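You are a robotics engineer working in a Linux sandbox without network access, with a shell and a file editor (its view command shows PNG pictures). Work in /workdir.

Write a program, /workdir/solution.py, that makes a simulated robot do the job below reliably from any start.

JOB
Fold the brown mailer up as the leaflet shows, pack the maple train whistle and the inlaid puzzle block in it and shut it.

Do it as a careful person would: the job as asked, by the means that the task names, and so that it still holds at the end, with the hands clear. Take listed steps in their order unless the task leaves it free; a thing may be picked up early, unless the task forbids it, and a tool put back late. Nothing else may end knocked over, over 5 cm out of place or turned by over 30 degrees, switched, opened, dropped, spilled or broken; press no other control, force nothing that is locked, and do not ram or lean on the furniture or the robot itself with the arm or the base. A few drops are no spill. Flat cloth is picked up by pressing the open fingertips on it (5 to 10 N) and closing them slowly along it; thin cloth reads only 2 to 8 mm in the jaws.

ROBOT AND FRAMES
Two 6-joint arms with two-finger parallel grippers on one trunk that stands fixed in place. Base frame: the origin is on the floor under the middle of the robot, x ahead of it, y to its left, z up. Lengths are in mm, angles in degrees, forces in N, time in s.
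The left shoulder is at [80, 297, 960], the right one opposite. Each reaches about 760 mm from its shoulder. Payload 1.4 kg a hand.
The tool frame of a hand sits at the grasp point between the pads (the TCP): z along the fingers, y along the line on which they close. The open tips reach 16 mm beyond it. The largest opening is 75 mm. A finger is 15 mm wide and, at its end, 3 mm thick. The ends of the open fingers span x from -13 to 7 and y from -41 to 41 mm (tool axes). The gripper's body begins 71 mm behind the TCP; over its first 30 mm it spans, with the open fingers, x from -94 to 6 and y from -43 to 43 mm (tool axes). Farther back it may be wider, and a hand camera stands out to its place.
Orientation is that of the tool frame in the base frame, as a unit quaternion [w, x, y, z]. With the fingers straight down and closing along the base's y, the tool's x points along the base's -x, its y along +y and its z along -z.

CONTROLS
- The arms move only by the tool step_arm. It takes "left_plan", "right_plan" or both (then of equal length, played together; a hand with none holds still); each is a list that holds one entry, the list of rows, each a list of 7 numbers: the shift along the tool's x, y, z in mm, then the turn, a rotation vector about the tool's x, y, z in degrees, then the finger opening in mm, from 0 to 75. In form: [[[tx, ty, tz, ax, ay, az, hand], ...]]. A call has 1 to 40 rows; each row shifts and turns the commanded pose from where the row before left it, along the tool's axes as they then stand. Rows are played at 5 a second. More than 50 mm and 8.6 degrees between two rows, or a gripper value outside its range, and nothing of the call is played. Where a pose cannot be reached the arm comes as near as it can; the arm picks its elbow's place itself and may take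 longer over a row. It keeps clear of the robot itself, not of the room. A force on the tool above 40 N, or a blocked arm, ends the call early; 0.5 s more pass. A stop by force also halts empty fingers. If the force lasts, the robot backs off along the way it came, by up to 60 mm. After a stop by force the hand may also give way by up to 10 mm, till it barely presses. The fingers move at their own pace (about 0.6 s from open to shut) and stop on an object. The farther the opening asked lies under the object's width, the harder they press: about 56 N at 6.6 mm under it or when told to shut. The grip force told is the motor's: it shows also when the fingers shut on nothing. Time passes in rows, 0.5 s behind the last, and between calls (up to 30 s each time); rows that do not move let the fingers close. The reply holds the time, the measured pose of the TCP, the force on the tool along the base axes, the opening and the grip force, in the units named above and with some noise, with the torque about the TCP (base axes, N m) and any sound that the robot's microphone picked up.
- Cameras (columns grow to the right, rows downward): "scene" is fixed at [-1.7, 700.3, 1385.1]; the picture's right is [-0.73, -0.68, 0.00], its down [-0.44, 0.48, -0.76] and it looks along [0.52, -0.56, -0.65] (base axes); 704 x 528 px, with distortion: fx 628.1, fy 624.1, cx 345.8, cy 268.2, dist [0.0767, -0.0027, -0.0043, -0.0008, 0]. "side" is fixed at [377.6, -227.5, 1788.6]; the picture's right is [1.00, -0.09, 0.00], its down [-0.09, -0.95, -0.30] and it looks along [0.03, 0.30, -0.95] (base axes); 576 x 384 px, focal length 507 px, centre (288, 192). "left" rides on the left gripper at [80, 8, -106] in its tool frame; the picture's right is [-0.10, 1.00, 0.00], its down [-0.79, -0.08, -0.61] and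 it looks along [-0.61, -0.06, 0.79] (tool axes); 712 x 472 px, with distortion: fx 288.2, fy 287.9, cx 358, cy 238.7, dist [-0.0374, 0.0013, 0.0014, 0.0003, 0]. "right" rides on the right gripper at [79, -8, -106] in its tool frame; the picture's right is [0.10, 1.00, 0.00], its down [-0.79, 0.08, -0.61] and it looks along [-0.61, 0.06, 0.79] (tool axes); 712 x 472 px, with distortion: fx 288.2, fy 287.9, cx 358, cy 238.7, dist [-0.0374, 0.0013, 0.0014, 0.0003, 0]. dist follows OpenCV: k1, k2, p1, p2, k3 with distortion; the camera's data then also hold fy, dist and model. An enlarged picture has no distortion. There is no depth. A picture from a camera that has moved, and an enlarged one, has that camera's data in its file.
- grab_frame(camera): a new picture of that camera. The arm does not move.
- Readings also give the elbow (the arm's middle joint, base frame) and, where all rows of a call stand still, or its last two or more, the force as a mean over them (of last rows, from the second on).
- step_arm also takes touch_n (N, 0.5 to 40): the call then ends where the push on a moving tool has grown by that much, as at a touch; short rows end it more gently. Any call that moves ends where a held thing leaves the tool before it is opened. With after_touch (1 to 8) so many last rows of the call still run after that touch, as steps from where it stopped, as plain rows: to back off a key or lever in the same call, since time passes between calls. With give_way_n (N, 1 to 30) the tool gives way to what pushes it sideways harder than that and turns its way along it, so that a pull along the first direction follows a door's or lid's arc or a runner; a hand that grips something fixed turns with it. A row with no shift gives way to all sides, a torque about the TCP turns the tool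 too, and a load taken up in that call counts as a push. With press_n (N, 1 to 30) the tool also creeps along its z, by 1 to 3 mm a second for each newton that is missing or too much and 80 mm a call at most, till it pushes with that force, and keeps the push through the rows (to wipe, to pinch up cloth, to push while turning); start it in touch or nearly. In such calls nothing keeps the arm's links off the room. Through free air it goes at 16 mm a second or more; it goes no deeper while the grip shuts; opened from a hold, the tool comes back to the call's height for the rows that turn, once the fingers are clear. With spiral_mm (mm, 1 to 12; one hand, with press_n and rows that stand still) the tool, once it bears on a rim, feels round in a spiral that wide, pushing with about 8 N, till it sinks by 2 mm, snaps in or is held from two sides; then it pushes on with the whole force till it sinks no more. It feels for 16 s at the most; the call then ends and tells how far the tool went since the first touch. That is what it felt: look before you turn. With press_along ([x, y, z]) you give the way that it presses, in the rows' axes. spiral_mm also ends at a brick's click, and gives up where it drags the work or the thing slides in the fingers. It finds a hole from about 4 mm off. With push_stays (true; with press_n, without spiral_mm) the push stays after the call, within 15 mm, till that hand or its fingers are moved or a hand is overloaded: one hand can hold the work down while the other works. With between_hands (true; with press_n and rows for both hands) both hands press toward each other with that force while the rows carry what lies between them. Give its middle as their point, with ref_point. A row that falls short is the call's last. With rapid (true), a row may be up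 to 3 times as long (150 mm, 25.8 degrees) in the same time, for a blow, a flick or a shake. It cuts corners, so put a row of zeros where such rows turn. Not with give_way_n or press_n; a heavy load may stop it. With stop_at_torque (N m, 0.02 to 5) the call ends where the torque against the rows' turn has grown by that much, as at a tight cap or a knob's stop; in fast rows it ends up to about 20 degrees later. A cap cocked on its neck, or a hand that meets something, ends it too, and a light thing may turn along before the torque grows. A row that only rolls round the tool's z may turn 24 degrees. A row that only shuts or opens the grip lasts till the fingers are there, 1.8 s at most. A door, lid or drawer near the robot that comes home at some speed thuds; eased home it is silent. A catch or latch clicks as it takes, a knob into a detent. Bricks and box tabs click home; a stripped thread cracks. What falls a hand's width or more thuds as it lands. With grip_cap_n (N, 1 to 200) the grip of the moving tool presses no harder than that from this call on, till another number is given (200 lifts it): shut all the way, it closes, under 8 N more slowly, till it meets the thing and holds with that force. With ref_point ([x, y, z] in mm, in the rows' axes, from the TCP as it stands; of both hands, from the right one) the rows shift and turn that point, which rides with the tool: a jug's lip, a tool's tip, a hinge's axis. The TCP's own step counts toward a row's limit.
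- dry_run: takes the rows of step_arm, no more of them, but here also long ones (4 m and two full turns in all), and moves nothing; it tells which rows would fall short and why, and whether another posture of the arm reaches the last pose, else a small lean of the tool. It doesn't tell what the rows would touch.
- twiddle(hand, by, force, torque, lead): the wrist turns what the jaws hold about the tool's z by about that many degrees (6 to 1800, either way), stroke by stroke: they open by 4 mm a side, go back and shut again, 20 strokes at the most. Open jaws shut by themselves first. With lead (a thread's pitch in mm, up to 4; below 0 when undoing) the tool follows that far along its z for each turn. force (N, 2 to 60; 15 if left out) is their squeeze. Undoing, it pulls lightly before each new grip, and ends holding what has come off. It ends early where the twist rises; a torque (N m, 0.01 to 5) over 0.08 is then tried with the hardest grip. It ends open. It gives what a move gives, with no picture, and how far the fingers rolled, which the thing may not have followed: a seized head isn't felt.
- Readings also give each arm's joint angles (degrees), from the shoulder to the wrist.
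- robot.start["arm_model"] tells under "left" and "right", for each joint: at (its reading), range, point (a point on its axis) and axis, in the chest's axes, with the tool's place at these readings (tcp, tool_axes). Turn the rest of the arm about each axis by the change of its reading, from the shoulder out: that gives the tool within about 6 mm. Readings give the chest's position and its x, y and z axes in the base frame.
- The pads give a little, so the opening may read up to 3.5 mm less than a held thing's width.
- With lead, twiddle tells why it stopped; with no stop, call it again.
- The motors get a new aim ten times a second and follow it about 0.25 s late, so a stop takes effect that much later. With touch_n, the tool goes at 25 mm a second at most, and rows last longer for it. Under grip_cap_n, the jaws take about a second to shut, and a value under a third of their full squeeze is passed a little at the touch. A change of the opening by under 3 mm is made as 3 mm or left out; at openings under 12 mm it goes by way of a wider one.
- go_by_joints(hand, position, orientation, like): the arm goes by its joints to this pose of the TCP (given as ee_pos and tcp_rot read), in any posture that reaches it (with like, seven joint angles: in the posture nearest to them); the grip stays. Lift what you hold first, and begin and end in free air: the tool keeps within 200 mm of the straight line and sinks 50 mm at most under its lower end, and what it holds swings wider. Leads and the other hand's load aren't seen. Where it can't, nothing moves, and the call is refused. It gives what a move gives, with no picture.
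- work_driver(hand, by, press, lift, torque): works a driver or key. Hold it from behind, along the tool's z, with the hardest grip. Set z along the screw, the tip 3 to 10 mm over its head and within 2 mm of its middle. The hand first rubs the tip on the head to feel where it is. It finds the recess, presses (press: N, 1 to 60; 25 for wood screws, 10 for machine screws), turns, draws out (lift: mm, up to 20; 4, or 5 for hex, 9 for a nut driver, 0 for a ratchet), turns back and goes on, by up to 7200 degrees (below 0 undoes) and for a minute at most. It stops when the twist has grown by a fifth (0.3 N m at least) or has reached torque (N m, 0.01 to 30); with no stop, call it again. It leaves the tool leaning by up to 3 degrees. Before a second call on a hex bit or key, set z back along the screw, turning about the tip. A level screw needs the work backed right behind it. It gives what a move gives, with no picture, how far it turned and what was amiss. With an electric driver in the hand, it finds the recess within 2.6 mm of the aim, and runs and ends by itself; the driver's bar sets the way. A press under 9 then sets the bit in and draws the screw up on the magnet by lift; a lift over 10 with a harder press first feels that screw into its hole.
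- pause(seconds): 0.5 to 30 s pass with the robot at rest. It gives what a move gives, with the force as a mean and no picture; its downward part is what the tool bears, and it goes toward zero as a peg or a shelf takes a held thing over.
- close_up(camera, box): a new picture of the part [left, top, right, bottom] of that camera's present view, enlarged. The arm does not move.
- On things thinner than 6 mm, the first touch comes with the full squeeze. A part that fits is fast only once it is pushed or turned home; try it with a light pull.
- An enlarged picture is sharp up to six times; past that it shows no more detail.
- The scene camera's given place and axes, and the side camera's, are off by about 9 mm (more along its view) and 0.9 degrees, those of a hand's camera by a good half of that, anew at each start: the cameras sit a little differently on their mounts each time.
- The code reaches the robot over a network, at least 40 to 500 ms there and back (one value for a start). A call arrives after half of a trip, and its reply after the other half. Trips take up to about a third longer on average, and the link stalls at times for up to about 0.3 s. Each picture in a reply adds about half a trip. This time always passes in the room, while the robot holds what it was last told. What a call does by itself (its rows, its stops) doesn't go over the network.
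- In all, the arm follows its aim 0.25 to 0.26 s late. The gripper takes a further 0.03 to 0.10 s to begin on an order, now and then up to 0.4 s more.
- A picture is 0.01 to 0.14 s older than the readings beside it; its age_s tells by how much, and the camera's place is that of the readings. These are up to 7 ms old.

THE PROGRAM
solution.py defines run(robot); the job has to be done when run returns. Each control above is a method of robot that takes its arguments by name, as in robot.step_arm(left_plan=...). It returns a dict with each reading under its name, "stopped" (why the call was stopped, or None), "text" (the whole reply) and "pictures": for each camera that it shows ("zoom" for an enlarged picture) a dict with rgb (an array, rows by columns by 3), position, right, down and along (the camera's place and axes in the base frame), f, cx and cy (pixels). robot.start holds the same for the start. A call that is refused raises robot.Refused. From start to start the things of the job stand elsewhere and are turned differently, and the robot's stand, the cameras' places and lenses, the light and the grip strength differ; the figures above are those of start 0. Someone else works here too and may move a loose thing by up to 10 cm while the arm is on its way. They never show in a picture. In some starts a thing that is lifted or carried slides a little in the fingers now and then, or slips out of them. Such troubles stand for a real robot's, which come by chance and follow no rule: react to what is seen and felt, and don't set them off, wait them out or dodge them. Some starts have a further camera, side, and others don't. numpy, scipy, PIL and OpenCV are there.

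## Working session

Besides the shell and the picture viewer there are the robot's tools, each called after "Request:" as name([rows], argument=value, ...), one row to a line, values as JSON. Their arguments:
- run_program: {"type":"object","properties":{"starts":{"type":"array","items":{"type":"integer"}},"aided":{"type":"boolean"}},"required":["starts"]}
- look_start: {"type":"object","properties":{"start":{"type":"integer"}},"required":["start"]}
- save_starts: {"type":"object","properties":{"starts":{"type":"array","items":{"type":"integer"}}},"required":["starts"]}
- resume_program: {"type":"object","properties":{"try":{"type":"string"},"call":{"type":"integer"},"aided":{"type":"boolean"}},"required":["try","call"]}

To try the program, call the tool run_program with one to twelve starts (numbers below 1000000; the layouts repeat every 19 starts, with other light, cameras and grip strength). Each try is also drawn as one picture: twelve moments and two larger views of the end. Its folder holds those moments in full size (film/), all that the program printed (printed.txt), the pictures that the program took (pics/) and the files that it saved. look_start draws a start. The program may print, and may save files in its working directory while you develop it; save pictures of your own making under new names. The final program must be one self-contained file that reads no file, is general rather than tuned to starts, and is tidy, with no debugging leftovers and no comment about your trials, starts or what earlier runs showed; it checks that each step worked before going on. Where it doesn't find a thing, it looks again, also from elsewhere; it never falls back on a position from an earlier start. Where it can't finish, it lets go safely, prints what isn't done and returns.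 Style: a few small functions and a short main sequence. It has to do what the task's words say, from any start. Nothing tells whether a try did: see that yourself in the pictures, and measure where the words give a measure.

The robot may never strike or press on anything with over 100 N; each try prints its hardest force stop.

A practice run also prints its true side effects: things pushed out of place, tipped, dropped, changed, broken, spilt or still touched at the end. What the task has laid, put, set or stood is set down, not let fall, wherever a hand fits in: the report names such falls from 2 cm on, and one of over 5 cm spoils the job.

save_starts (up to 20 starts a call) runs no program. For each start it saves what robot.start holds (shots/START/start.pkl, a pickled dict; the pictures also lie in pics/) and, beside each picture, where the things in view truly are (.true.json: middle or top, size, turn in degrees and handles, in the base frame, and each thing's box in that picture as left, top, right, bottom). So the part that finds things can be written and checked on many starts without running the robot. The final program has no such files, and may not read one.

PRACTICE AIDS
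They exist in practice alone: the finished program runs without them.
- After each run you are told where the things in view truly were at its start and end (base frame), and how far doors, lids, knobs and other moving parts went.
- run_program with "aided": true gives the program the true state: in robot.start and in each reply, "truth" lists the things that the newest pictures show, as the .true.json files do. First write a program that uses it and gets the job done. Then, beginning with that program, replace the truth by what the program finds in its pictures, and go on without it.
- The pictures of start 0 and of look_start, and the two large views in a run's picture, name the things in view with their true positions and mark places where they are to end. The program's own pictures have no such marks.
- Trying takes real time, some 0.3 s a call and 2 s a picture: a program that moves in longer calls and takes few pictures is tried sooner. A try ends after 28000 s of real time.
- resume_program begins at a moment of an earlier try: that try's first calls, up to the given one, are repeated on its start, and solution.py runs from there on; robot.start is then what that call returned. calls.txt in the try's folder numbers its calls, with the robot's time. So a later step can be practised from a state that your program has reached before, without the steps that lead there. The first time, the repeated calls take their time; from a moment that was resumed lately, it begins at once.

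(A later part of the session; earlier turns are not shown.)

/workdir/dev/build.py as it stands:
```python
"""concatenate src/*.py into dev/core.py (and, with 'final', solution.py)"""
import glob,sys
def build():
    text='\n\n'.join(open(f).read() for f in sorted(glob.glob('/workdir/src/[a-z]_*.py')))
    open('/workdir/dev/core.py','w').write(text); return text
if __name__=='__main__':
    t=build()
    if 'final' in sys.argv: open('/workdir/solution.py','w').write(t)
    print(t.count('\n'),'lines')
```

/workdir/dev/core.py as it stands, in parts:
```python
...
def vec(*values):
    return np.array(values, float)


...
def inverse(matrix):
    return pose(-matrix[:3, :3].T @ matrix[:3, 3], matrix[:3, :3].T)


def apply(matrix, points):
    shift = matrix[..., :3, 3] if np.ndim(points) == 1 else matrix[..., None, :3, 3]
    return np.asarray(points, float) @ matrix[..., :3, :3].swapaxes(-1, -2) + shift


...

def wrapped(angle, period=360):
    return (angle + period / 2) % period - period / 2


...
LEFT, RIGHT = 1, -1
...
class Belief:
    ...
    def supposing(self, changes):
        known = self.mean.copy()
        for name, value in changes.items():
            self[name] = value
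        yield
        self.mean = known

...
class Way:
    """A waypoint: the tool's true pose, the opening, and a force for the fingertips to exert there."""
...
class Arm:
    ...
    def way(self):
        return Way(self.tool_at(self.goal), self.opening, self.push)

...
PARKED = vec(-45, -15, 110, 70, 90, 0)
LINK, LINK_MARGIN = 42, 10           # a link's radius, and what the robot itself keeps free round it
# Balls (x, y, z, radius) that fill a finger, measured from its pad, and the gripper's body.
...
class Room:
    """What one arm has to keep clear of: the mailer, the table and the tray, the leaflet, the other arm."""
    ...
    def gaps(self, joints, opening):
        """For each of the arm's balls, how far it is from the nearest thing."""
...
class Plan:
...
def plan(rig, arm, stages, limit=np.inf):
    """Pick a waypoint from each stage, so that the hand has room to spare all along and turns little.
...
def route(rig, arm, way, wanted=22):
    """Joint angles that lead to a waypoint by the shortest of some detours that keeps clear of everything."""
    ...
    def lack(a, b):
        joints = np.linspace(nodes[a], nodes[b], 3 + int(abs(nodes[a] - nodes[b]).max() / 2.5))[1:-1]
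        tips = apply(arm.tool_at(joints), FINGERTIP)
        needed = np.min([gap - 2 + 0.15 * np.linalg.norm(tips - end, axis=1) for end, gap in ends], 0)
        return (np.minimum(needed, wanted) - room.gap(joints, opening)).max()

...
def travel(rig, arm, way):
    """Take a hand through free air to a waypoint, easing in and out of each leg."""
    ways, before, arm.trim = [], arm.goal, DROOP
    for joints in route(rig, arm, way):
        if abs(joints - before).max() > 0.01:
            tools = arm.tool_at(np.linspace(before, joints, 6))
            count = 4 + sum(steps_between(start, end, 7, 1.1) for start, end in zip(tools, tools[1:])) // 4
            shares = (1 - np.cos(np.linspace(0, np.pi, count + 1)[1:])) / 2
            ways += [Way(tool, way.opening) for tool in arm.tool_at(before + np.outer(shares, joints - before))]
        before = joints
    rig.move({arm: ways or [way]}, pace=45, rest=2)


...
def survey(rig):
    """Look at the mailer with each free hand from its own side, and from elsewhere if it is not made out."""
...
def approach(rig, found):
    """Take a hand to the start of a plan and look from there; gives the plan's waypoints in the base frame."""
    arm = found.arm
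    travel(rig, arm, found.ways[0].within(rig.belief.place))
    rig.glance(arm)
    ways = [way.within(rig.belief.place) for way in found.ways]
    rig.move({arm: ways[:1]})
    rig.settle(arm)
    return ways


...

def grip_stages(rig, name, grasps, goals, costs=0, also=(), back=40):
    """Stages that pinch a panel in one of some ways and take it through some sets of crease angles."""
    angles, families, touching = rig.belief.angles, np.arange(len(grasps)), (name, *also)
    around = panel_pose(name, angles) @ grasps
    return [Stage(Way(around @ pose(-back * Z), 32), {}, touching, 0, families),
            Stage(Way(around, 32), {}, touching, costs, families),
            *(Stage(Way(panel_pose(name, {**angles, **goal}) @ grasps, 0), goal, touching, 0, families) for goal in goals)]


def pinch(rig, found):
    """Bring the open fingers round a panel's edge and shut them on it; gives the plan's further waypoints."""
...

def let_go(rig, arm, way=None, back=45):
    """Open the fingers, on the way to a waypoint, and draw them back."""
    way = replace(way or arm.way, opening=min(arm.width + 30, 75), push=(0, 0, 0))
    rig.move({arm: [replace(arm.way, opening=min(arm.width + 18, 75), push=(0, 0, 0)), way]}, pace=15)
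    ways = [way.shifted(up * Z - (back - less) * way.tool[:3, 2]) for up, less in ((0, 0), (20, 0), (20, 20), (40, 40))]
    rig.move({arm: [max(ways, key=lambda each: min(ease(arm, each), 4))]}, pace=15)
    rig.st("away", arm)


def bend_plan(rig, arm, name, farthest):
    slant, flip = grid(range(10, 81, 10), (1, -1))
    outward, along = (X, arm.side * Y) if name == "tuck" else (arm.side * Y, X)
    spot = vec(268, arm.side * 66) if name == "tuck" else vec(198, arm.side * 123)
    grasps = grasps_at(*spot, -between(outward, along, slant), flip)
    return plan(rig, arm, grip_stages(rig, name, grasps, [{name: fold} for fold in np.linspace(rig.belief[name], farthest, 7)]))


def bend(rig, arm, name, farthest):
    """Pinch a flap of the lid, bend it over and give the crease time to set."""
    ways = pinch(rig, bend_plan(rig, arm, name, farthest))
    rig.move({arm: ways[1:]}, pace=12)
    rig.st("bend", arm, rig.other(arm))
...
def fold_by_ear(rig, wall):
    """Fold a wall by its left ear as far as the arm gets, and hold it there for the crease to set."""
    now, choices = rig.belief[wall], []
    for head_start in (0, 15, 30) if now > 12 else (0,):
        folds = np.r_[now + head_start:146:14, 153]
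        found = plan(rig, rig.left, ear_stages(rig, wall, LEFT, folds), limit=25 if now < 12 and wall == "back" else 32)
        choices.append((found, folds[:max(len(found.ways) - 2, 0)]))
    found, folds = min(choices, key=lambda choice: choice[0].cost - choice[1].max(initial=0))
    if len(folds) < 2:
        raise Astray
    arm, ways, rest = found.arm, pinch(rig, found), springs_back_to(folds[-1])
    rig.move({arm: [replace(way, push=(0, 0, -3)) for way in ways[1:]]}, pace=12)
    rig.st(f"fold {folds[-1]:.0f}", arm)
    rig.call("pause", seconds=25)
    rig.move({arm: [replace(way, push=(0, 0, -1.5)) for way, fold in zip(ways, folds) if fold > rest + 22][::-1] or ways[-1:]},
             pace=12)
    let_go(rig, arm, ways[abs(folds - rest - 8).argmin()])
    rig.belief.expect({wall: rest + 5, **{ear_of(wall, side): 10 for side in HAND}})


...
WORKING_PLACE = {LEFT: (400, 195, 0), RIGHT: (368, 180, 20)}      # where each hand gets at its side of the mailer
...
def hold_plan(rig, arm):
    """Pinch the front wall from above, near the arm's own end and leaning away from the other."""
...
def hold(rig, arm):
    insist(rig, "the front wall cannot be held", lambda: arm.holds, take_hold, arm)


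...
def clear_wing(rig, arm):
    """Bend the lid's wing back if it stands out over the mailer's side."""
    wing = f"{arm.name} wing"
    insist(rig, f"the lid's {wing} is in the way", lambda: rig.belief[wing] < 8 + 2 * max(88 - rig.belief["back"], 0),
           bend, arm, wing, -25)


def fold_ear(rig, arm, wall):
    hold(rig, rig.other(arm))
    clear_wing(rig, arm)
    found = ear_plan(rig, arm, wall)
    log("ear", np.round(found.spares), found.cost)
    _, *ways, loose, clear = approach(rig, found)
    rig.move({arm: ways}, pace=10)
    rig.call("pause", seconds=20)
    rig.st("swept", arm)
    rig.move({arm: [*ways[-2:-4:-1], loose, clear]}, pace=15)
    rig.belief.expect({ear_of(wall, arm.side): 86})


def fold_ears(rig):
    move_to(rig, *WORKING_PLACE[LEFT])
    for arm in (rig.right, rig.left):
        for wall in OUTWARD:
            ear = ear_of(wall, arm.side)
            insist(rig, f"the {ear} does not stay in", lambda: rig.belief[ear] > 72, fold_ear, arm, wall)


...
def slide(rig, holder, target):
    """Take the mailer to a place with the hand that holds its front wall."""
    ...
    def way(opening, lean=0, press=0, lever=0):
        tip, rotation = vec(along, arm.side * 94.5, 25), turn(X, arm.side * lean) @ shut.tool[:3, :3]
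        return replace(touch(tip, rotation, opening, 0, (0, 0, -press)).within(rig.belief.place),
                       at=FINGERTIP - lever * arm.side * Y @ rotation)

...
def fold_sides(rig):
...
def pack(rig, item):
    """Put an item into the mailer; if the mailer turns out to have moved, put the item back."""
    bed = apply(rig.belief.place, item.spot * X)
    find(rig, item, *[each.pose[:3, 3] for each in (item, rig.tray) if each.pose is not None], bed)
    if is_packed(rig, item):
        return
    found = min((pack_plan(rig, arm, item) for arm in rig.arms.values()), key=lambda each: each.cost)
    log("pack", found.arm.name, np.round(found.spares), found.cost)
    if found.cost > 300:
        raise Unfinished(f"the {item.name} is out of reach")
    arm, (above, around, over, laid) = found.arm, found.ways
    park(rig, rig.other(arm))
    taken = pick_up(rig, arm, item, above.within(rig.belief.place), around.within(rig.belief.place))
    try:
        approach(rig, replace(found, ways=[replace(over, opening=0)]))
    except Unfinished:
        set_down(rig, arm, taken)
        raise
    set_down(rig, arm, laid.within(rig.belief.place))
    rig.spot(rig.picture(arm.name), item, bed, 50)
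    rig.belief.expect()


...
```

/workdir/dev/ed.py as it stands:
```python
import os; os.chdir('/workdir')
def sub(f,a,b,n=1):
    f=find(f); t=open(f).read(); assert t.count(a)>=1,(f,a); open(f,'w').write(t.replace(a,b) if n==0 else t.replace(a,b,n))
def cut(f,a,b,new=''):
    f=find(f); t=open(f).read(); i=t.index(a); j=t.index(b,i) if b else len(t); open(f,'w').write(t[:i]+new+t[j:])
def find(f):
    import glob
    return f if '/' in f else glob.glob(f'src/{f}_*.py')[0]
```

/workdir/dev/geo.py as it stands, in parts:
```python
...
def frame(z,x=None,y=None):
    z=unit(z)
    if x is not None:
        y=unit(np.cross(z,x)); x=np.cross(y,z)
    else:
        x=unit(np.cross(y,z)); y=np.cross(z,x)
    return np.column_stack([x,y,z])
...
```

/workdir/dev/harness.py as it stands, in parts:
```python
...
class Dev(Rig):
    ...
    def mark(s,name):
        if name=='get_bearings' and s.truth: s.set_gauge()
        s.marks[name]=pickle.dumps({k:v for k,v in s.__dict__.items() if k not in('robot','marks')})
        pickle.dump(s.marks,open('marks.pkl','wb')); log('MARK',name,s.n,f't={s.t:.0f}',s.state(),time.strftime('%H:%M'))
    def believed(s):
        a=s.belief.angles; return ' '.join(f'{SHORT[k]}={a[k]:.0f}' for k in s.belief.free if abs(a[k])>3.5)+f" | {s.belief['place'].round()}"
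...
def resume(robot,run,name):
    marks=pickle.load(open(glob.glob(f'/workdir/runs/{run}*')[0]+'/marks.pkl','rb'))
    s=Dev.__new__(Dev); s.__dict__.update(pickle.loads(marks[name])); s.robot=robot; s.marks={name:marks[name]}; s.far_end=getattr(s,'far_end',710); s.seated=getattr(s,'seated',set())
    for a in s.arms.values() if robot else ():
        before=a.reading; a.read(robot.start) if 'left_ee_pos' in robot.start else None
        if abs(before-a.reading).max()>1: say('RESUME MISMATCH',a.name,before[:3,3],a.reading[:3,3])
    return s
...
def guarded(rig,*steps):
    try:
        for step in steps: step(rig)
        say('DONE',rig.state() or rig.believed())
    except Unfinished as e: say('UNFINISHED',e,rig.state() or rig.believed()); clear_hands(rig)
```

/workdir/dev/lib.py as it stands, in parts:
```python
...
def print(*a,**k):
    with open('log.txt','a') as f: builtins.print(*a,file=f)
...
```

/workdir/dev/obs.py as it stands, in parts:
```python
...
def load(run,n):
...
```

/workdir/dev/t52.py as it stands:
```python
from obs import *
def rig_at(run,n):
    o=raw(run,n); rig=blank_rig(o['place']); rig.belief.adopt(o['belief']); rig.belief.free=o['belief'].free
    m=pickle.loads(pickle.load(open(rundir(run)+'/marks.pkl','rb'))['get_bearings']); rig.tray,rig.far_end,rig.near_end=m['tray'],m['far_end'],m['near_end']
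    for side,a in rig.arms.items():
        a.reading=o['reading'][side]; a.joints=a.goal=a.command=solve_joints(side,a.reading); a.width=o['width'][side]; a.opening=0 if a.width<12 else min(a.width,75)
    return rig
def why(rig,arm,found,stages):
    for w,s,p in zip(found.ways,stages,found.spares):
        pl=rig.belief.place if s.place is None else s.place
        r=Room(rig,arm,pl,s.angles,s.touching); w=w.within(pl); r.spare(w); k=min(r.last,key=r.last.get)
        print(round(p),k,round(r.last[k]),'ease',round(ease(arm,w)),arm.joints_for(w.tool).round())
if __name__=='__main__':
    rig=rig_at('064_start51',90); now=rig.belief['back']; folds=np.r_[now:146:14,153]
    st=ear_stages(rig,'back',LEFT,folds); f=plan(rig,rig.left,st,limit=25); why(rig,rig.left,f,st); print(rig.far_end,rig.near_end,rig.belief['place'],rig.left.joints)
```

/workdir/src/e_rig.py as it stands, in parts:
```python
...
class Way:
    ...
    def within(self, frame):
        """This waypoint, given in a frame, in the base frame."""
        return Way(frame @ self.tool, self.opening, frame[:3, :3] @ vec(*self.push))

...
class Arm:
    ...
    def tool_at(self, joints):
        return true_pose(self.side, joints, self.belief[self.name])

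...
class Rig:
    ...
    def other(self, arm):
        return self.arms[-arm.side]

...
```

```bash
cd /workdir/dev; python3 - <<'EOF'
from ed import *
sub('h','''    hold(rig, rig.other(arm))
    clear_wing(rig, arm)
    found = ear_plan''','''    hold(rig, rig.other(arm))
    found = ear_plan''')
sub('f','''    """Take a hand to the start of a plan and look from there; gives the plan's waypoints in the base frame."""
    arm = found.arm
''','''    """Take a hand to the start of a plan and look from there; gives the plan's waypoints in the base frame."""
    if found.cost > HOPELESS:
        raise Astray
    arm = found.arm
''')
sub('f','''LINK, LINK_MARGIN = 42, 10 ''','''HOPELESS = 150                       # a plan that costs more than this cannot be carried out
LINK, LINK_MARGIN = 42, 10 ''')
sub('i','found.cost > 300','found.cost > HOPELESS')
sub('f','''    return plan(rig, arm, grip_stages(rig, name, grasps, [{name: fold} for fold in np.linspace(rig.belief[name], farthest, 7)]))


def bend(rig, arm, name, farthest):
    """Pinch a flap of the lid, bend it over and give the crease time to set."""
    ways = pinch(rig, bend_plan(rig, arm, name, farthest))
''','''    goals = [{name: fold} for fold in np.linspace(rig.belief[name], farthest, 7)]
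    return plan(rig, arm, grip_stages(rig, name, grasps, goals), limit=30)


def bend(rig, arm, name, farthest):
    """Pinch a flap of the lid, bend it as far as the arm gets and give the crease time to set."""
    found = bend_plan(rig, arm, name, farthest)
    if len(found.ways) < 6:
        raise Astray
    ways = pinch(rig, found)
''')
EOF
python3 build.py; cat > t76.py <<'EOF'
from t52 import *
rig=rig_at('074_start1924',269)
for side in (RIGHT,LEFT):
  arm=rig.arms[side]
  if side==LEFT:
      for a in rig.arms.values(): a.joints=a.goal=PARKED
  for B in (70,77,84,90):
    for W in (30,50,65,90):
      with rig.belief.supposing({'back':B,f'{arm.name} wing':W,'place':WORKING_PLACE[side]}):
        f=bend_plan(rig,arm,f'{arm.name} wing',-25); print(arm.name,B,W,np.round(f.spares).astype(int),round(f.cost))
EOF
python3 t76.py
cat > ../solution.py <<'EOF'
import sys; sys.path.insert(0,'/workdir/dev')
from plan import *
def go(rig):
    fold_ears(rig); rig.mark('ears')
    bend(rig,rig.left,'left wing',100); survey(rig)
    fold_sides(rig)
def run(robot):
    guarded(resume(robot,'073_start1924','front ear'),go)
EOF
```

```text
2006 lines
right 70 30 [30 22 16 16 13  4] 1
right 70 50 [46 22 16 16 16 14 -9] 22
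right 70 65 [47 22 16 16 16 16  6] 2
right 70 90 [53 17 17 17 17 17 16] 3
right 77 30 [35 22 17 16 16 11] 0
right 77 50 [32 22 16 16 16 15  3] 2
right 77 65 [51 22 17 17 17 16 15] 2
right 77 90 [52 17 17 17 17 17 17] 3
right 84 30 [29 22 16 16 15  6 -7] 12
right 84 50 [53 23 17 17 17 17 15] 1
right 84 65 [52 20 18 18 18 18 17] 2
right 84 90 [26 10 10 16 16 16 16  1] 4
right 90 30 [44 23 17 17 17 17 16] 1
right 90 50 [52 24 18 18 18 18 18] 1
right 90 65 [41 23 17 17 17 17 17  3] 2
right 90 90 [44 17 17 17 17 17 17 17] 3
left 70 30 [15  9  9 15  0] 2
left 70 50 [41 24 18 18 18 -4] 4
left 70 65 [32 22 17 17 17 13] 1
left 70 90 [48 10 11 16 18 18 -2] 5
left 77 30 [ 3  2  2 12  8  3 -2 -8] 19
left 77 50 [40  9  4  6  8  9 -6] 10
left 77 65 [41  4  1  4  7  9  0] 4
left 77 90 [38 10 11 16 18 18 10] 3
left 84 30 [ 4  3  3 13 13 12 12  8  4] 2
left 84 50 [43  9  4  6  8  9  2] 2
left 84 65 [ 41   4   1   4   7   9   8 -10] 28
left 84 90 [32 -6 -4  0  4  7  9 -5] 21
left 90 30 [10  8  8 18 20 20 19 13  7] 1
left 90 50 [39  9  4  6  8  9  0] 3
left 90 65 [31  4  1  4  7  9  6] 3
left 90 90 [27 -6 -4  0  4  7  9 -6] 24
```

Request:
resume_program(try="073_start1924", call=251, aided=true)

```text
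start 1924: the program ran to its end; ended at 1271 s after 85 calls; force stops 0; side effects: none; picture: runs/075_start1924/film.png
truly, at the start (base frame, mm): brown mailer middle [389.0, 175.0, 741.0], turned -127.0 degrees; maple train whistle middle [487.0, -255.0, 752.0], turned -12.0 degrees; brown mailer inside top [392.0, 173.0, 743.0], turned -127.0 degrees; inlaid puzzle block middle [510.0, -171.0, 752.0], turned -19.0 degrees; brown mailer right outer wall middle [312.0, 73.0, 741.0], turned to -0.0 degrees (shut 90.0, open 0.0); brown mailer right front ear middle [246.0, 131.0, 741.0], turned to -0.0 degrees (shut 90.0, open 0.0); brown mailer right wall top middle [292.0, 47.0, 741.0], turned to 0.0 degrees (shut 90.0, open 0.0); brown mailer front wall middle [319.0, 228.0, 741.0], turned to 0.0 degrees (shut 90.0, open 0.0); brown mailer right inner wall middle [272.0, 21.0, 741.0], turned to 0.0 degrees (shut 90.0, open 0.0); brown mailer right back ear middle [385.0, 26.0, 741.0], turned to 0.0 degrees (shut 90.0, open 0.0); brown mailer back wall middle [460.0, 122.0, 741.0], turned to -0.0 degrees (shut 90.0, open 0.0); brown mailer right lid wing middle [464.0, -18.0, 741.0], turned to 0.0 degrees (shut 90.0, open 0.0); brown mailer left front ear middle [392.0, 324.0, 741.0], turned to -0.0 degrees (shut 90.0, open 0.0); brown mailer left outer wall middle [466.0, 277.0, 741.0], turned to -0.0 degrees (shut 90.0, open 0.0); brown mailer lid middle [529.0, 69.0, 741.0], turned to -0.0 degrees (shut 90.0, open 0.0); brown mailer left back ear middle [532.0, 219.0, 741.0], turned to 0.0 degrees (shut 90.0, open 0.0)
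truly, at the end (base frame, mm): brown mailer middle [401.0, 192.0, 741.0], turned -92.0 degrees; maple train whistle middle [487.0, -255.0, 752.0], turned -12.0 degrees; brown mailer inside top [405.0, 192.0, 743.0], turned -92.0 degrees; inlaid puzzle block middle [510.0, -171.0, 752.0], turned -19.0 degrees; brown mailer left front ear middle [368.0, 287.0, 773.0], turned to 93.8 degrees (shut 90.0, open 0.0); brown mailer left inner wall middle [409.0, 385.0, 742.0], turned to -0.0 degrees (shut 90.0, open 0.0); brown mailer left wall top middle [407.0, 353.0, 742.0], turned to -0.0 degrees (shut 90.0, open 0.0); brown mailer left outer wall middle [406.0, 320.0, 742.0], turned to 0.0 degrees (shut 90.0, open 0.0); brown mailer left lid wing middle [503.0, 297.0, 853.0], turned to 0.1 degrees (shut 90.0, open 0.0); brown mailer left back ear middle [448.0, 286.0, 777.0], turned to 89.8 degrees (shut 90.0, open 0.0); brown mailer front wall middle [338.0, 195.0, 770.0], turned to 82.5 degrees (shut 90.0, open 0.0); brown mailer tuck flap middle [525.0, 187.0, 930.0], turned to 0.0 degrees (shut 90.0, open 0.0); brown mailer lid middle [498.0, 188.0, 851.0], turned to 0.2 degrees (shut 90.0, open 0.0); brown mailer back wall middle [469.0, 190.0, 770.0], turned to 70.7 degrees (shut 90.0, open 0.0); order tray middle [499.0, -212.0, 746.0], turned -15.0 degrees; brown mailer right front ear middle [360.0, 101.0, 773.0], turned to 93.3 degrees (shut 90.0, open 0.0)
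truly, parts that move: brown mailer right outer wall turns from 90 (shut) to 0 (open) degrees: -0 at the start, -0 to 0.3 on the way, 0.2 at the end; brown mailer right front ear turns from 90 (shut) to 0 (open) degrees: -0 at the start, -0 to 93.6 on the way, 93.3 at the end; brown mailer right wall top turns from 90 (shut) to 0 (open) degrees: 0 at the start, 0 to 0 on the way, 0 at the end; brown mailer front wall turns from 90 (shut) to 0 (open) degrees: 0 at the start, 0 to 87.2 on the way, 82.5 at the end; brown mailer right inner wall turns from 90 (shut) to 0 (open) degrees: 0 at the start, 0 to 0 on the way, 0 at the end; brown mailer right back ear turns from 90 (shut) to 0 (open) degrees: 0 at the start, -12.7 to 150.8 on the way, 90 at the end; brown mailer back wall turns from 90 (shut) to 0 (open) degrees: -0 at the start, -0 to 81.9 on the way, 70.7 at the end; brown mailer right lid wing turns from 90 (shut) to 0 (open) degrees: 0 at the start, 0 to 0.2 on the way, 0.1 at the end
UNFINISHED things are not where they were seen F=87 B=71 Lf=94 Lb=90 Rf=93 Rb=90 | [401. 192.  -2.] z741 t0
```

```bash
cd /workdir; cat runs/075*/log.txt | cut -c1-200
```

```text
--- fold_ear right back
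ear [29. 19.  8. 13. 13.  9. 21. 17.  7.  6. 15. 20.] 9.871867663087988
[253] glance 153/195 [ 1.1 -0.9  0.4] 
[261] swept r[ 44.7 -63.5  32.7] F[-2 -2  1] w0/38 F=87 B=71 Lb=-3 Rf=94 Rb=151 | [410. 193.   1.] z741 t0
[267] t=997 seen 0.80 F=86 B=72 Lf=-4 Lb=-6 Rf=94 Rb=91 | [407. 195.   0.] 
--- fold_ear left front
--- take_hold right
[269] away l[-64.2  80.4  70.1] F[ 0 -1 -2] w32/0 F=82 B=71 Lb=-3 Rf=94 Rb=90 | [410. 193.   1.] z741 t0
[277] t=1039 seen 0.74 F=85 B=70 Lb=-5 Rf=95 Rb=91 | [407. 194.   0.] 
--- take_hold right
[279] glance 74/213 [ 0.  -1.3 -1.1] !! off [ 4.3 -0.   2.5] ?F=85/73
pinch right [15. 12. 11.] 0.3
[283] shut r[-61.4 -29.3  35. ] F[-2 -2  1] w0/40 F=66 B=71 Lb=-3 Rf=94 Rb=90 | [404. 195.  -3.] z741 t0
[293] t=1098 seen 0.60 F=84 B=70 Lb=-4 Rf=96 Rb=90 | [397. 195.  -3.] ?F=84/66
--- take_hold right
[295] glance 119/209 [ 1.7 -1.4 -0.2] ?F=84/66
pinch right [15. 12. 12.] 0.3
[302] shut r[-58.4 -34.7  30.4] F[-2 -3  1] w2/55 F=86 B=73 Lb=-3 Rf=93 Rb=90 | [401. 193.  -2.] z742 t0
[307] t=1134 seen 0.81 F=89 B=71 Lb=-4 Rf=96 Rb=90 | [397. 195.  -3.] 
ear [16. 13. 18. 24. 24. 24. 22. 24. 19.  8.  9. 13.] 2.6992259137769374
[309] glance 210/219 [-0.  -0.5 -0.1] 
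[313] swept l[-42.8  59.5  31.9] F[ 2  1 -1] w0/42 F=87 B=73 Lf=156 Lb=-3 Rf=93 Rb=90 | [401. 193.  -2.] z741 t0
[319] t=1194 seen 0.73 F=88 B=71 Lf=95 Lb=-4 Rf=96 Rb=89 | [398. 194.  -3.] 
--- fold_ear left back
ear [13.  6.  3. 10. 21. 22. 27. 18.  9.  6. 34. 44.] 13.235500400346417
[321] glance 234/325 [ 1.1 -0.5 -0.4] 
[327] swept l[49.4 60.7 41.8] F[-2  1  1] w0/42 F=87 B=71 Lf=94 Lb=150 Rf=93 Rb=90 | [401. 192.  -2.] z741 t0
[333] t=1257 seen 0.73 F=88 B=69 Lf=95 Lb=90 Rf=96 Rb=89 | [399. 193.  -2.] 
MARK ears 333 t=1257 F=87 B=71 Lf=94 Lb=90 Rf=93 Rb=90 | [401. 192.  -2.] z741 t0 08:46
UNFINISHED things are not where they were seen F=87 B=71 Lf=94 Lb=90 Rf=93 Rb=90 | [401. 192.  -2.] z741 t0
[335] away r[-65.1 -96.   83.4] F[ 1  2 -2] w32/0 F=82 B=71 Lf=94 Lb=90 Rf=93 Rb=90 | [401. 192.  -2.] z741 t0
```

```bash
cd /workdir/dev; cat obs.py | head -40; python3 - <<'EOF'
from obs import *
d='/workdir/runs/075_start1924'
for f in sorted(glob.glob(d+'/obs/*.pkl'))[3:16]:
    o=pickle.load(open(f,'rb')); t=o['truth']
    print(o['n'],o['camera'],o['why'],t['brown mailer']['centre'],t['brown mailer']['yaw'],t['front wall']['now'],t['left front ear']['now'])
EOF
grep -E '^(26[89]|27[0-9]|28[0-3]) ' ../runs/075*/trace.txt | cut -c1-260
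```

```text
"""recorded pictures with their truth"""
from plan import *
import types
@cache
def rundir(run): return glob.glob(f'/workdir/runs/{run}*')[0]
@cache
def files(d):
    ns=sorted(int(f[:-4]) for f in os.listdir(d+'/obs')); fs=sorted((f for f in glob.glob(d+'/pics/*.png') if not os.path.basename(f).startswith('000')),key=lambda f:int(os.path.basename(f).split('_')[0]))
    assert len(fs)>=len(ns),(len(fs),len(ns))
    return dict(zip(ns,fs[-len(ns):]))
def modern(old):
    if 'shake' not in old.slots: return old
    b=Belief(); i=np.concatenate([old.slots[k] for k in b.slots]); j=np.concatenate([b.slots[k][:len(old.slots[k])] for k in b.slots])
    b.mean[j]=old.mean[i]; b.covariance[np.ix_(j,j)]=old.covariance[np.ix_(i,i)]; return b
def raw(run,n):
    o=pickle.load(open(f'{rundir(run)}/obs/{n:03d}.pkl','rb')); o['belief']=modern(o['belief']); T=o['truth']
    o['angles']=tied({TRUE[k]:t['now'] for k,t in T.items() if k in TRUE})
    if 'brown mailer' not in T: o['angles'],o['place']=o['belief'].angles,o['belief']['place']; return o
    m=T['brown mailer']; o['place']=vec(*m['centre'][:2],wrapped(m['yaw']+90,180)); return o
def load(run,n):
    o=raw(run,n); cam=o['camera']; data=dict(o['data']); data['rgb']=cv2.imread(files(rundir(run))[n])[...,::-1].copy()
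    b=o['belief']; arms={}
    for side in HAND:
        a=arms[HAND[side]]=Arm.__new__(Arm); a.side,a.name,a.belief,a.reading,a.width,a.load=side,HAND[side],b,o['reading'][side],o['width'][side],o.get('load',{}).get(side,np.zeros((0,4))); a.joints=solve_joints(side,a.reading)
    p=o['pic']=Picture(cam,data,arms.get(cam)); o['arms']=arms
    for a in arms.values():
        if a.name!=cam:
            c,r=arm_balls(a,a.joints,a.width); p.block(apply(inverse(b.camera(p)),c),r)
        else: p.block(apply(inverse(b.camera(p))@a.tool,a.load[:,:3]),a.load[:,3])
    return o
def numbers(run): return sorted(int(f[:-4]) for f in os.listdir(rundir(run)+'/obs'))
@cache
def heads(run): return [(n,(o:=pickle.load(open(f'{rundir(run)}/obs/{n:03d}.pkl','rb')))['camera'],o['why']) for n in numbers(run)]
def truthful(o):
    b=copy.deepcopy(o['belief']); b.reset('place',o['place'],.5)
    for k,v in o['angles'].items(): b.reset(k,v,.3)
    return b
def draw(pic,b=None,k=1,gamma=1,outline=None,block=False):
    im=(255*(pic.data['rgb'][...,::-1]/255.)**gamma).astype(np.uint8)
    if block: im[pic.blocked>0]=im[pic.blocked>0]//2+(60,0,0)
272 left survey [410.0, 193.0, 741.0] -89.0 82.3 -2.1
275 right survey [410.0, 193.0, 741.0] -89.0 82.3 -2.1
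277 scene survey [410.0, 193.0, 741.0] -89.0 82.3 -2.1
279 right glance [406.0, 194.0, 741.0] -92.0 73.3 -2.1
288 left survey [400.0, 194.0, 741.0] -92.0 66.1 -2.1
291 right survey [400.0, 194.0, 741.0] -92.0 66.1 -2.1
293 scene survey [400.0, 194.0, 741.0] -92.0 66.1 -2.1
295 right glance [400.0, 194.0, 741.0] -92.0 66.1 -2.1
305 left survey [401.0, 193.0, 741.0] -92.0 86.9 -2.1
307 scene survey [401.0, 193.0, 741.0] -92.0 86.9 -2.1
309 left glance [401.0, 193.0, 741.0] -92.0 86.9 -2.1
317 left survey [401.0, 193.0, 741.0] -92.0 87.0 93.8
319 scene survey [401.0, 193.0, 741.0] -92.0 87.1 93.8
268 ['take_hold', 'let_go'] l goal [ -1.4  17.7 134.6  24.1  55.2 -97.3] cmd [ 0.3 -0.5  0.2  0.2  0.1  0.3] got [ 0.3 -0.3 -0.2  0.3 -0.   0.6] real [-0.   0.  -0.   0.1  0.  -0. ] F [-1.  0. -0.] T [-0.02, -0.02, 0.04] w32
269 ['take_hold', 'let_go'] l goal [  -6.8   12.4  130.4   37.4   55.2 -103.9] cmd [-0.1 -1.7  0.2  0.2  0.1 -0.3] got [ 0.3 -0.5  0.3 -0.  -0.  -0. ] real [ 0.1 -0.1  0.1 -0.  -0.   0. ] F [ 0. -1. -2.] T [-0.03, -0.02, 0.02] w32
270 ['park', 'travel'] l goal [-45. -15. 110.  70.  90.  -0.] cmd [-0.2 -1.2 -0.2  0.2  0.3  0.3] got [ 0.6 -0.  -0.1  0.   0.3  0.6] real [ 0.  -0.1 -0.  -0.   0.  -0. ] F [ 0. -0. -1.] T [-0.06, -0.02, -0.05] w32
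271 ['survey', 'travel'] l goal [ -1.9  -9.6 114.5  56.1  73.  -49.6] cmd [ 0.2 -0.   0.2 -0.1 -0.3 -0.3] got [-0.1  0.6 -0.6  0.4 -0.3 -0.2] real [-0.   0.1  0.   0.   0.1  0. ] F [0. 0. 1.] T [0.06, -0.02, 0.01] w74
273 ['park', 'travel'] l goal [-45. -15. 110.  70.  90.  -0.] cmd [-0.2 -1.2 -0.2  0.2  0.3  0.3] got [ 0.9 -0.3 -0.1 -0.3  0.6  0.8] real [-0.  -0.1  0.1 -0.  -0.1 -0. ] F [ 0. -0. -1.] T [0.01, -0.02, -0.05] w74
274 ['survey', 'travel'] r goal [58.2 31.9 64.2 53.6 95.7  9.3] cmd [ 0.2 -0.  -0.2 -0.1  0.3  0.3] got [ 0.  -0.2  0.2 -0.   0.   0.2] real [ 0.  -0.1  0.1 -0.1  0.1 -0. ] F [-2. -4. -1.] T [-0.03, -0.02, 0.02] w75
276 ['park', 'travel'] r goal [-45. -15. 110.  70.  90.   0.] cmd [-0.2 -1.2  0.2  0.2 -0.3 -0.3] got [ 0.6 -1.   0.4 -0.5  0.1 -0. ] real [-0. -0. -0.  0. -0.  0.] F [ 2. -0.  1.] T [-0.01, 0.0, -0.01] w75
278 ['approach', 'travel'] r goal [ 53.   33.9 112.  -17.7  65.4 -31.8] cmd [ 0.2 -0.   0.2 -0.1 -0.3 -0.3] got [ 0.2 -0.2 -0.2  0.   0.3  0.2] real [-0.  -0.   0.  -0.1 -0.1 -0.1] F [-0. -1.  1.] T [-0.02, 0.06, -0.01] w32
280 ['pinch', 'approach'] r goal [ 53.1  33.8 111.8 -17.8  65.4 -31.8] cmd [ 0.2 -0.1  0.1 -0.1 -0.3 -0.3] got [ 0.2 -0.2  0.1 -0.1  0.1 -0.1] real [ 0.   0.1 -0.1  0.  -0.   0.1] F [-0. -1.  1.] T [-0.03, -0.01, -0.03] w32
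281 ['settle', 'settle'] r goal [ 53.1  33.8 111.8 -17.8  65.4 -31.8] cmd [ 0.   0.1  0.1 -0.  -0.3 -0.2] got [ 0.1 -0.1 -0.  -0.   0.  -0.2] real [-0.1 -0.  -0.  -0.1  0.1  0.1] F [-0. -2.  1.] T [-0.04, 0.01, -0.06] w32
282 ['take_hold', 'pinch'] r goal [ 55.4  41.7 105.1 -19.7  67.  -30.1] cmd [ 0.   0.1 -0.2 -0.1  0.2  0.4] got [-0.1 -0.1  0.5 -0.9  0.1  0.2] real [ 0.  -0.1 -0.   0.1  0.1  0. ] F [-1. -3.  1.] T [-0.03, -0.01, 0.04] w32
283 ['take_hold', 'pinch'] r goal [ 54.6  42.4 103.4 -17.6  65.2 -29.2] cmd [-0.3  0.1 -0.2  0.2 -0.4  0.4] got [ 0.2 -0.1  0.4 -1.   0.2  0.5] real [ 0. -0.  0.  0. -0. -0.] F [-2. -2.  1.] T [0.02, -0.06, 0.0] w0
```

```bash
cd /workdir/dev; cp ../runs/071_start1924/marks.pkl /tmp/m.pkl; python3 - <<'EOF'
from t52 import *
m=pickle.load(open('/workdir/runs/075_start1924/marks.pkl','rb')); m.update({'get_bearings':pickle.load(open('/tmp/m.pkl','rb'))['get_bearings']}); pickle.dump(m,open('/workdir/runs/075_start1924/marks.pkl','wb'))
rig=rig_at('075_start1924',279); arm=rig.right
print(rig.believed(), rig.tip(arm,1), rig.tip(arm,-1))
arm.joints=arm.goal=PARKED; arm.opening=75
f=hold_plan(rig,arm); w=f.ways[0].within(rig.belief.place); nodes=route(rig,arm,w)
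room=Room(rig,arm); before=PARKED
for q in nodes:
    print('leg',q)
    for j in np.linspace(before,q,9)[1:]:
        g=room.gap(j,75); room.gaps(j,32); k=min(room.last,key=room.last.get)
        print(apply(inverse(rig.belief.place)@arm.tool_at(j),FINGERTIP),round(g),k,round(room.last[k]))
    before=q
EOF
ls ../runs/075*/pics | head -20
```

```text
F=85 B=70 Lb=-5 Rf=95 Rb=91 | [407. 194.   0.] [-81.1 -60.   60.4] [-47.  -60.1  63.7]
leg [-45. -15. 110.  70.  90.   0.]
[-196.4 -624.6  250.1] 117 platform 116
[-196.4 -624.6  250.1] 117 platform 116
[-196.4 -624.6  250.1] 117 platform 116
[-196.4 -624.6  250.1] 117 platform 116
[-196.4 -624.6  250.1] 117 platform 116
[-196.4 -624.6  250.1] 117 platform 116
[-196.4 -624.6  250.1] 117 platform 116
[-196.4 -624.6  250.1] 117 platform 116
leg [ 53.   33.9 112.  -17.7  65.4 -31.8]
[-124.9 -616.5  228.2] 100 platform 106
[ -55.3 -582.1  205. ] 134 platform 127
[   3.8 -522.8  180.9] 116 platform 109
[  44.7 -442.7  156.2] 130 platform 126
[  61.1 -348.   131.2] 105 tray 106
[  48.8 -247.   106.5] 89 tray 91
[   6.5 -148.6   82.3] 47 right back ear 55
[-64.4 -62.   59.2] -3 front 12
leg [ 53.   33.9 112.  -17.7  65.4 -31.8]
[-64.4 -62.   59.2] -3 front 12
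[-64.4 -62.   59.2] -3 front 12
[-64.4 -62.   59.2] -3 front 12
[-64.4 -62.   59.2] -3 front 12
[-64.4 -62.   59.2] -3 front 12
[-64.4 -62.   59.2] -3 front 12
[-64.4 -62.   59.2] -3 front 12
[-64.4 -62.   59.2] -3 front 12
304_scene.json
304_scene.png
306_right.json
306_right.png
319_right.json
319_right.png
321_scene.json
321_scene.png
326_left.json
326_left.png
329_right.json
329_right.png
331_scene.json
331_scene.png
333_right.json
333_right.png
342_left.json
342_left.png
345_right.json
345_right.png
```

```bash
cd /workdir/dev; python3 - <<'EOF'
from ed import *
sub('f','costs=0, also=(), back=40):','costs=0, also=(), back=60):')
sub('f','''        joints = np.linspace(nodes[a], nodes[b], 3 + int(abs(nodes[a] - nodes[b]).max() / 2.5))[1:-1]
''','''        joints = nodes[a] + np.outer(eased(4 + int(abs(nodes[a] - nodes[b]).max() / 2))[:-1], nodes[b] - nodes[a])
''')
sub('f','''            shares = (1 - np.cos(np.linspace(0, np.pi, count + 1)[1:])) / 2
            ways += [Way(tool, way.opening) for tool in arm.tool_at(before + np.outer(shares, joints - before))]
''','''            ways += [Way(tool, way.opening) for tool in arm.tool_at(before + np.outer(eased(count), joints - before))]
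''')
sub('a','''def wrapped(''','''def eased(count):
    """Shares of a way up to its end, in steps that are short at both ends."""
    return (1 - np.cos(np.linspace(0, np.pi, count + 1)[1:])) / 2


def wrapped(''')
EOF
python3 build.py
cat > ../solution.py <<'EOF'
import sys; sys.path.insert(0,'/workdir/dev')
from plan import *
def go(rig):
    hold(rig,rig.left); slide(rig,rig.left,vec(368,180,20))
    bend(rig,rig.right,'right wing',100); survey(rig)
    fold_sides(rig)
def run(robot):
    guarded(resume(robot,'075_start1924','ears'),go)
EOF
```

```text
2010 lines
```

Request:
resume_program(try="075_start1924", call=333, aided=true)

```text
start 1924: the program ran to its end; ended at 1366 s after 30 calls; force stops 0; side effects: none; picture: runs/076_start1924/film.png
truly, at the start (base frame, mm): brown mailer middle [389.0, 175.0, 741.0], turned -127.0 degrees; maple train whistle middle [487.0, -255.0, 752.0], turned -12.0 degrees; brown mailer inside top [392.0, 173.0, 743.0], turned -127.0 degrees; inlaid puzzle block middle [510.0, -171.0, 752.0], turned -19.0 degrees; brown mailer right outer wall middle [312.0, 73.0, 741.0], turned to -0.0 degrees (shut 90.0, open 0.0); brown mailer right front ear middle [246.0, 131.0, 741.0], turned to -0.0 degrees (shut 90.0, open 0.0); brown mailer right wall top middle [292.0, 47.0, 741.0], turned to 0.0 degrees (shut 90.0, open 0.0); brown mailer front wall middle [319.0, 228.0, 741.0], turned to 0.0 degrees (shut 90.0, open 0.0); brown mailer right inner wall middle [272.0, 21.0, 741.0], turned to 0.0 degrees (shut 90.0, open 0.0); brown mailer right back ear middle [385.0, 26.0, 741.0], turned to 0.0 degrees (shut 90.0, open 0.0); brown mailer back wall middle [460.0, 122.0, 741.0], turned to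 -0.0 degrees (shut 90.0, open 0.0); brown mailer right lid wing middle [464.0, -18.0, 741.0], turned to 0.0 degrees (shut 90.0, open 0.0); brown mailer left front ear middle [392.0, 324.0, 741.0], turned to -0.0 degrees (shut 90.0, open 0.0); brown mailer left outer wall middle [466.0, 277.0, 741.0], turned to -0.0 degrees (shut 90.0, open 0.0); brown mailer lid middle [529.0, 69.0, 741.0], turned to -0.0 degrees (shut 90.0, open 0.0); brown mailer left back ear middle [532.0, 219.0, 741.0], turned to 0.0 degrees (shut 90.0, open 0.0)
truly, at the end (base frame, mm): brown mailer middle [370.0, 182.0, 741.0], turned -70.0 degrees; maple train whistle middle [487.0, -255.0, 752.0], turned -12.0 degrees; brown mailer inside top [374.0, 183.0, 743.0], turned -70.0 degrees; inlaid puzzle block middle [510.0, -171.0, 752.0], turned -19.0 degrees; brown mailer left lid wing middle [422.0, 317.0, 853.0], turned to 0.1 degrees (shut 90.0, open 0.0); brown mailer left inner wall middle [303.0, 363.0, 742.0], turned to -0.0 degrees (shut 90.0, open 0.0); brown mailer left wall top middle [314.0, 333.0, 742.0], turned to -0.0 degrees (shut 90.0, open 0.0); brown mailer left front ear middle [303.0, 256.0, 773.0], turned to 93.7 degrees (shut 90.0, open 0.0); brown mailer left outer wall middle [326.0, 302.0, 742.0], turned to 0.1 degrees (shut 90.0, open 0.0); brown mailer left back ear middle [377.0, 286.0, 776.0], turned to 89.7 degrees (shut 90.0, open 0.0); brown mailer tuck flap middle [483.0, 224.0, 932.0], turned to 0.0 degrees (shut 90.0, open 0.0); brown mailer lid middle [459.0, 215.0, 852.0], turned to 0.1 degrees (shut 90.0, open 0.0); brown mailer front wall middle [312.0, 160.0, 770.0], turned to 82.5 degrees (shut 90.0, open 0.0); brown mailer back wall middle [434.0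, 206.0, 770.0], turned to 72.0 degrees (shut 90.0, open 0.0); order tray middle [499.0, -212.0, 746.0], turned -15.0 degrees
truly, parts that move: brown mailer right outer wall turns from 90 (shut) to 0 (open) degrees: -0 at the start, -0 to 0.3 on the way, 0.1 at the end; brown mailer right front ear turns from 90 (shut) to 0 (open) degrees: -0 at the start, -0 to 93.6 on the way, 93.3 at the end; brown mailer right wall top turns from 90 (shut) to 0 (open) degrees: 0 at the start, 0 to 0 on the way, 0 at the end; brown mailer front wall turns from 90 (shut) to 0 (open) degrees: 0 at the start, 0 to 87.2 on the way, 82.5 at the end; brown mailer right inner wall turns from 90 (shut) to 0 (open) degrees: 0 at the start, 0 to 0 on the way, 0 at the end; brown mailer right back ear turns from 90 (shut) to 0 (open) degrees: 0 at the start, -12.7 to 150.8 on the way, 90 at the end; brown mailer back wall turns from 90 (shut) to 0 (open) degrees: -0 at the start, -0 to 81.9 on the way, 72 at the end; brown mailer right lid wing turns from 90 (shut) to 0 (open) degrees: 0 at the start, 0 to 0.2 on the way, 0.1 at the end
UNFINISHED things are not where they were seen F=86 B=72 Lf=94 Lb=90 Rf=93 Rb=90 | [370. 182.  20.] z741 t0
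```

```bash
cd /workdir; cat runs/076*/log.txt | grep -v -E 'lean |rim [lr]' | cut -c1-200
```

```text
--- take_hold left
[335] away r[-62.3 -65.1  56.4] F[ 1  2 -1] w32/0 F=82 B=71 Lf=94 Lb=90 Rf=93 Rb=90 | [401. 192.  -2.] z741 t0
[343] t=1298 seen 0.68 F=84 B=68 Lf=94 Lb=90 Rf=95 Rb=89 | [399. 193.  -3.] 
--- take_hold left
[345] glance 176/297 [ 0.7 -0.1 -0.3] 
pinch left [ 7. 11. 12.] 0.7
[349] shut l[-60.6  55.1  33.2] F[-2  0  1] w2/55 F=86 B=71 Lf=94 Lb=90 Rf=93 Rb=90 | [401. 192.  -3.] z742 t1
[354] t=1332 seen 0.75 F=87 B=69 Lf=94 Lb=89 Rf=94 Rb=90 | [397. 194.  -3.] 
[360] t=1354 seen 0.72 F=86 B=70 Lf=94 Lb=90 Rf=94 Rb=91 | [368. 183.  20.] 
UNFINISHED things are not where they were seen F=86 B=72 Lf=94 Lb=90 Rf=93 Rb=90 | [370. 182.  20.] z741 t0
[362] away l[-64.7  95.5 104.6] F[ 1 -1 -1] w32/0 F=82 B=72 Lf=94 Lb=90 Rf=93 Rb=90 | [370. 182.  20.] z741 t0
```

```bash
cd /workdir/dev; python3 - <<'EOF'
from ed import *
sub('f','def let_go(rig, arm, way=None, back=45):','def let_go(rig, arm, way=None, back=60):')
sub('g','''    let_go(rig, arm, ways[abs(folds - rest - 8).argmin()])''','''    let_go(rig, arm, ways[abs(folds - rest - 8).argmin()], back=45)''')
EOF
python3 build.py
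cat > ../solution.py <<'EOF'
import sys; sys.path.insert(0,'/workdir/dev')
from plan import *
def go(rig):
    bend(rig,rig.right,'right wing',110); survey(rig)
    fold_ears(rig); rig.mark('ears')
    fold_sides(rig)
def run(robot):
    guarded(resume(robot,'073_start1924','front ear'),go)
EOF
```

```text
2010 lines
```

Request:
resume_program(try="073_start1924", call=251, aided=true)

```text
start 1924: the program ran to its end; ended at 2170 s after 341 calls; force stops 0; side effects: none; picture: runs/077_start1924/film.png
truly, at the start (base frame, mm): brown mailer middle [389.0, 175.0, 741.0], turned -127.0 degrees; maple train whistle middle [487.0, -255.0, 752.0], turned -12.0 degrees; brown mailer inside top [392.0, 173.0, 743.0], turned -127.0 degrees; inlaid puzzle block middle [510.0, -171.0, 752.0], turned -19.0 degrees; brown mailer right outer wall middle [312.0, 73.0, 741.0], turned to -0.0 degrees (shut 90.0, open 0.0); brown mailer right front ear middle [246.0, 131.0, 741.0], turned to -0.0 degrees (shut 90.0, open 0.0); brown mailer right wall top middle [292.0, 47.0, 741.0], turned to 0.0 degrees (shut 90.0, open 0.0); brown mailer front wall middle [319.0, 228.0, 741.0], turned to 0.0 degrees (shut 90.0, open 0.0); brown mailer right inner wall middle [272.0, 21.0, 741.0], turned to 0.0 degrees (shut 90.0, open 0.0); brown mailer right back ear middle [385.0, 26.0, 741.0], turned to 0.0 degrees (shut 90.0, open 0.0); brown mailer back wall middle [460.0, 122.0, 741.0], turned to -0.0 degrees (shut 90.0, open 0.0); brown mailer right lid wing middle [464.0, -18.0, 741.0], turned to 0.0 degrees (shut 90.0, open 0.0); brown mailer left front ear middle [392.0, 324.0, 741.0], turned to -0.0 degrees (shut 90.0, open 0.0); brown mailer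 left outer wall middle [466.0, 277.0, 741.0], turned to -0.0 degrees (shut 90.0, open 0.0); brown mailer lid middle [529.0, 69.0, 741.0], turned to -0.0 degrees (shut 90.0, open 0.0); brown mailer left back ear middle [532.0, 219.0, 741.0], turned to 0.0 degrees (shut 90.0, open 0.0)
truly, at the end (base frame, mm): brown mailer middle [408.0, 98.0, 742.0], turned -121.0 degrees; maple train whistle middle [487.0, -255.0, 752.0], turned -12.0 degrees; brown mailer inside top [411.0, 96.0, 743.0], turned -121.0 degrees; inlaid puzzle block middle [510.0, -171.0, 752.0], turned -19.0 degrees; brown mailer left front ear middle [429.0, 197.0, 770.0], turned to 89.5 degrees (shut 90.0, open 0.0); brown mailer left wall top middle [457.0, 179.0, 801.0], turned to 88.3 degrees (shut 90.0, open 0.0); brown mailer front wall middle [357.0, 129.0, 771.0], turned to 89.4 degrees (shut 90.0, open 0.0); brown mailer left outer wall middle [459.0, 182.0, 771.0], turned to 89.5 degrees (shut 90.0, open 0.0); brown mailer left inner wall middle [455.0, 176.0, 772.0], turned to 91.0 degrees (shut 90.0, open 0.0); brown mailer left lid wing middle [516.0, 159.0, 859.0], turned to 0.1 degrees (shut 90.0, open 0.0); order tray middle [499.0, -212.0, 746.0], turned -15.0 degrees
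truly, parts that move: brown mailer right outer wall turns from 90 (shut) to 0 (open) degrees: -0 at the start, -0 to 90.5 on the way, 89.6 at the end; brown mailer right front ear turns from 90 (shut) to 0 (open) degrees: -0 at the start, -0 to 93.6 on the way, 89.5 at the end; brown mailer right wall top turns from 90 (shut) to 0 (open) degrees: 0 at the start, 0 to 95.1 on the way, 95 at the end; brown mailer front wall turns from 90 (shut) to 0 (open) degrees: 0 at the start, 0 to 89.5 on the way, 89.4 at the end; brown mailer right inner wall turns from 90 (shut) to 0 (open) degrees: 0 at the start, 0 to 107 on the way, 85 at the end; brown mailer right back ear turns from 90 (shut) to 0 (open) degrees: 0 at the start, -12.7 to 156.3 on the way, 89.5 at the end; brown mailer back wall turns from 90 (shut) to 0 (open) degrees: -0 at the start, -0 to 91.2 on the way, 89.5 at the end; brown mailer right lid wing turns from 90 (shut) to 0 (open) degrees: 0 at the start, -5.2 to 91.8 on the way, 9.1 at the end
UNFINISHED the right side wall is not pressed home RO=90 RT=95 RI=85 Rf=90 Rb=90 RW=9 | [408.  98. -31.] z742 t0
```

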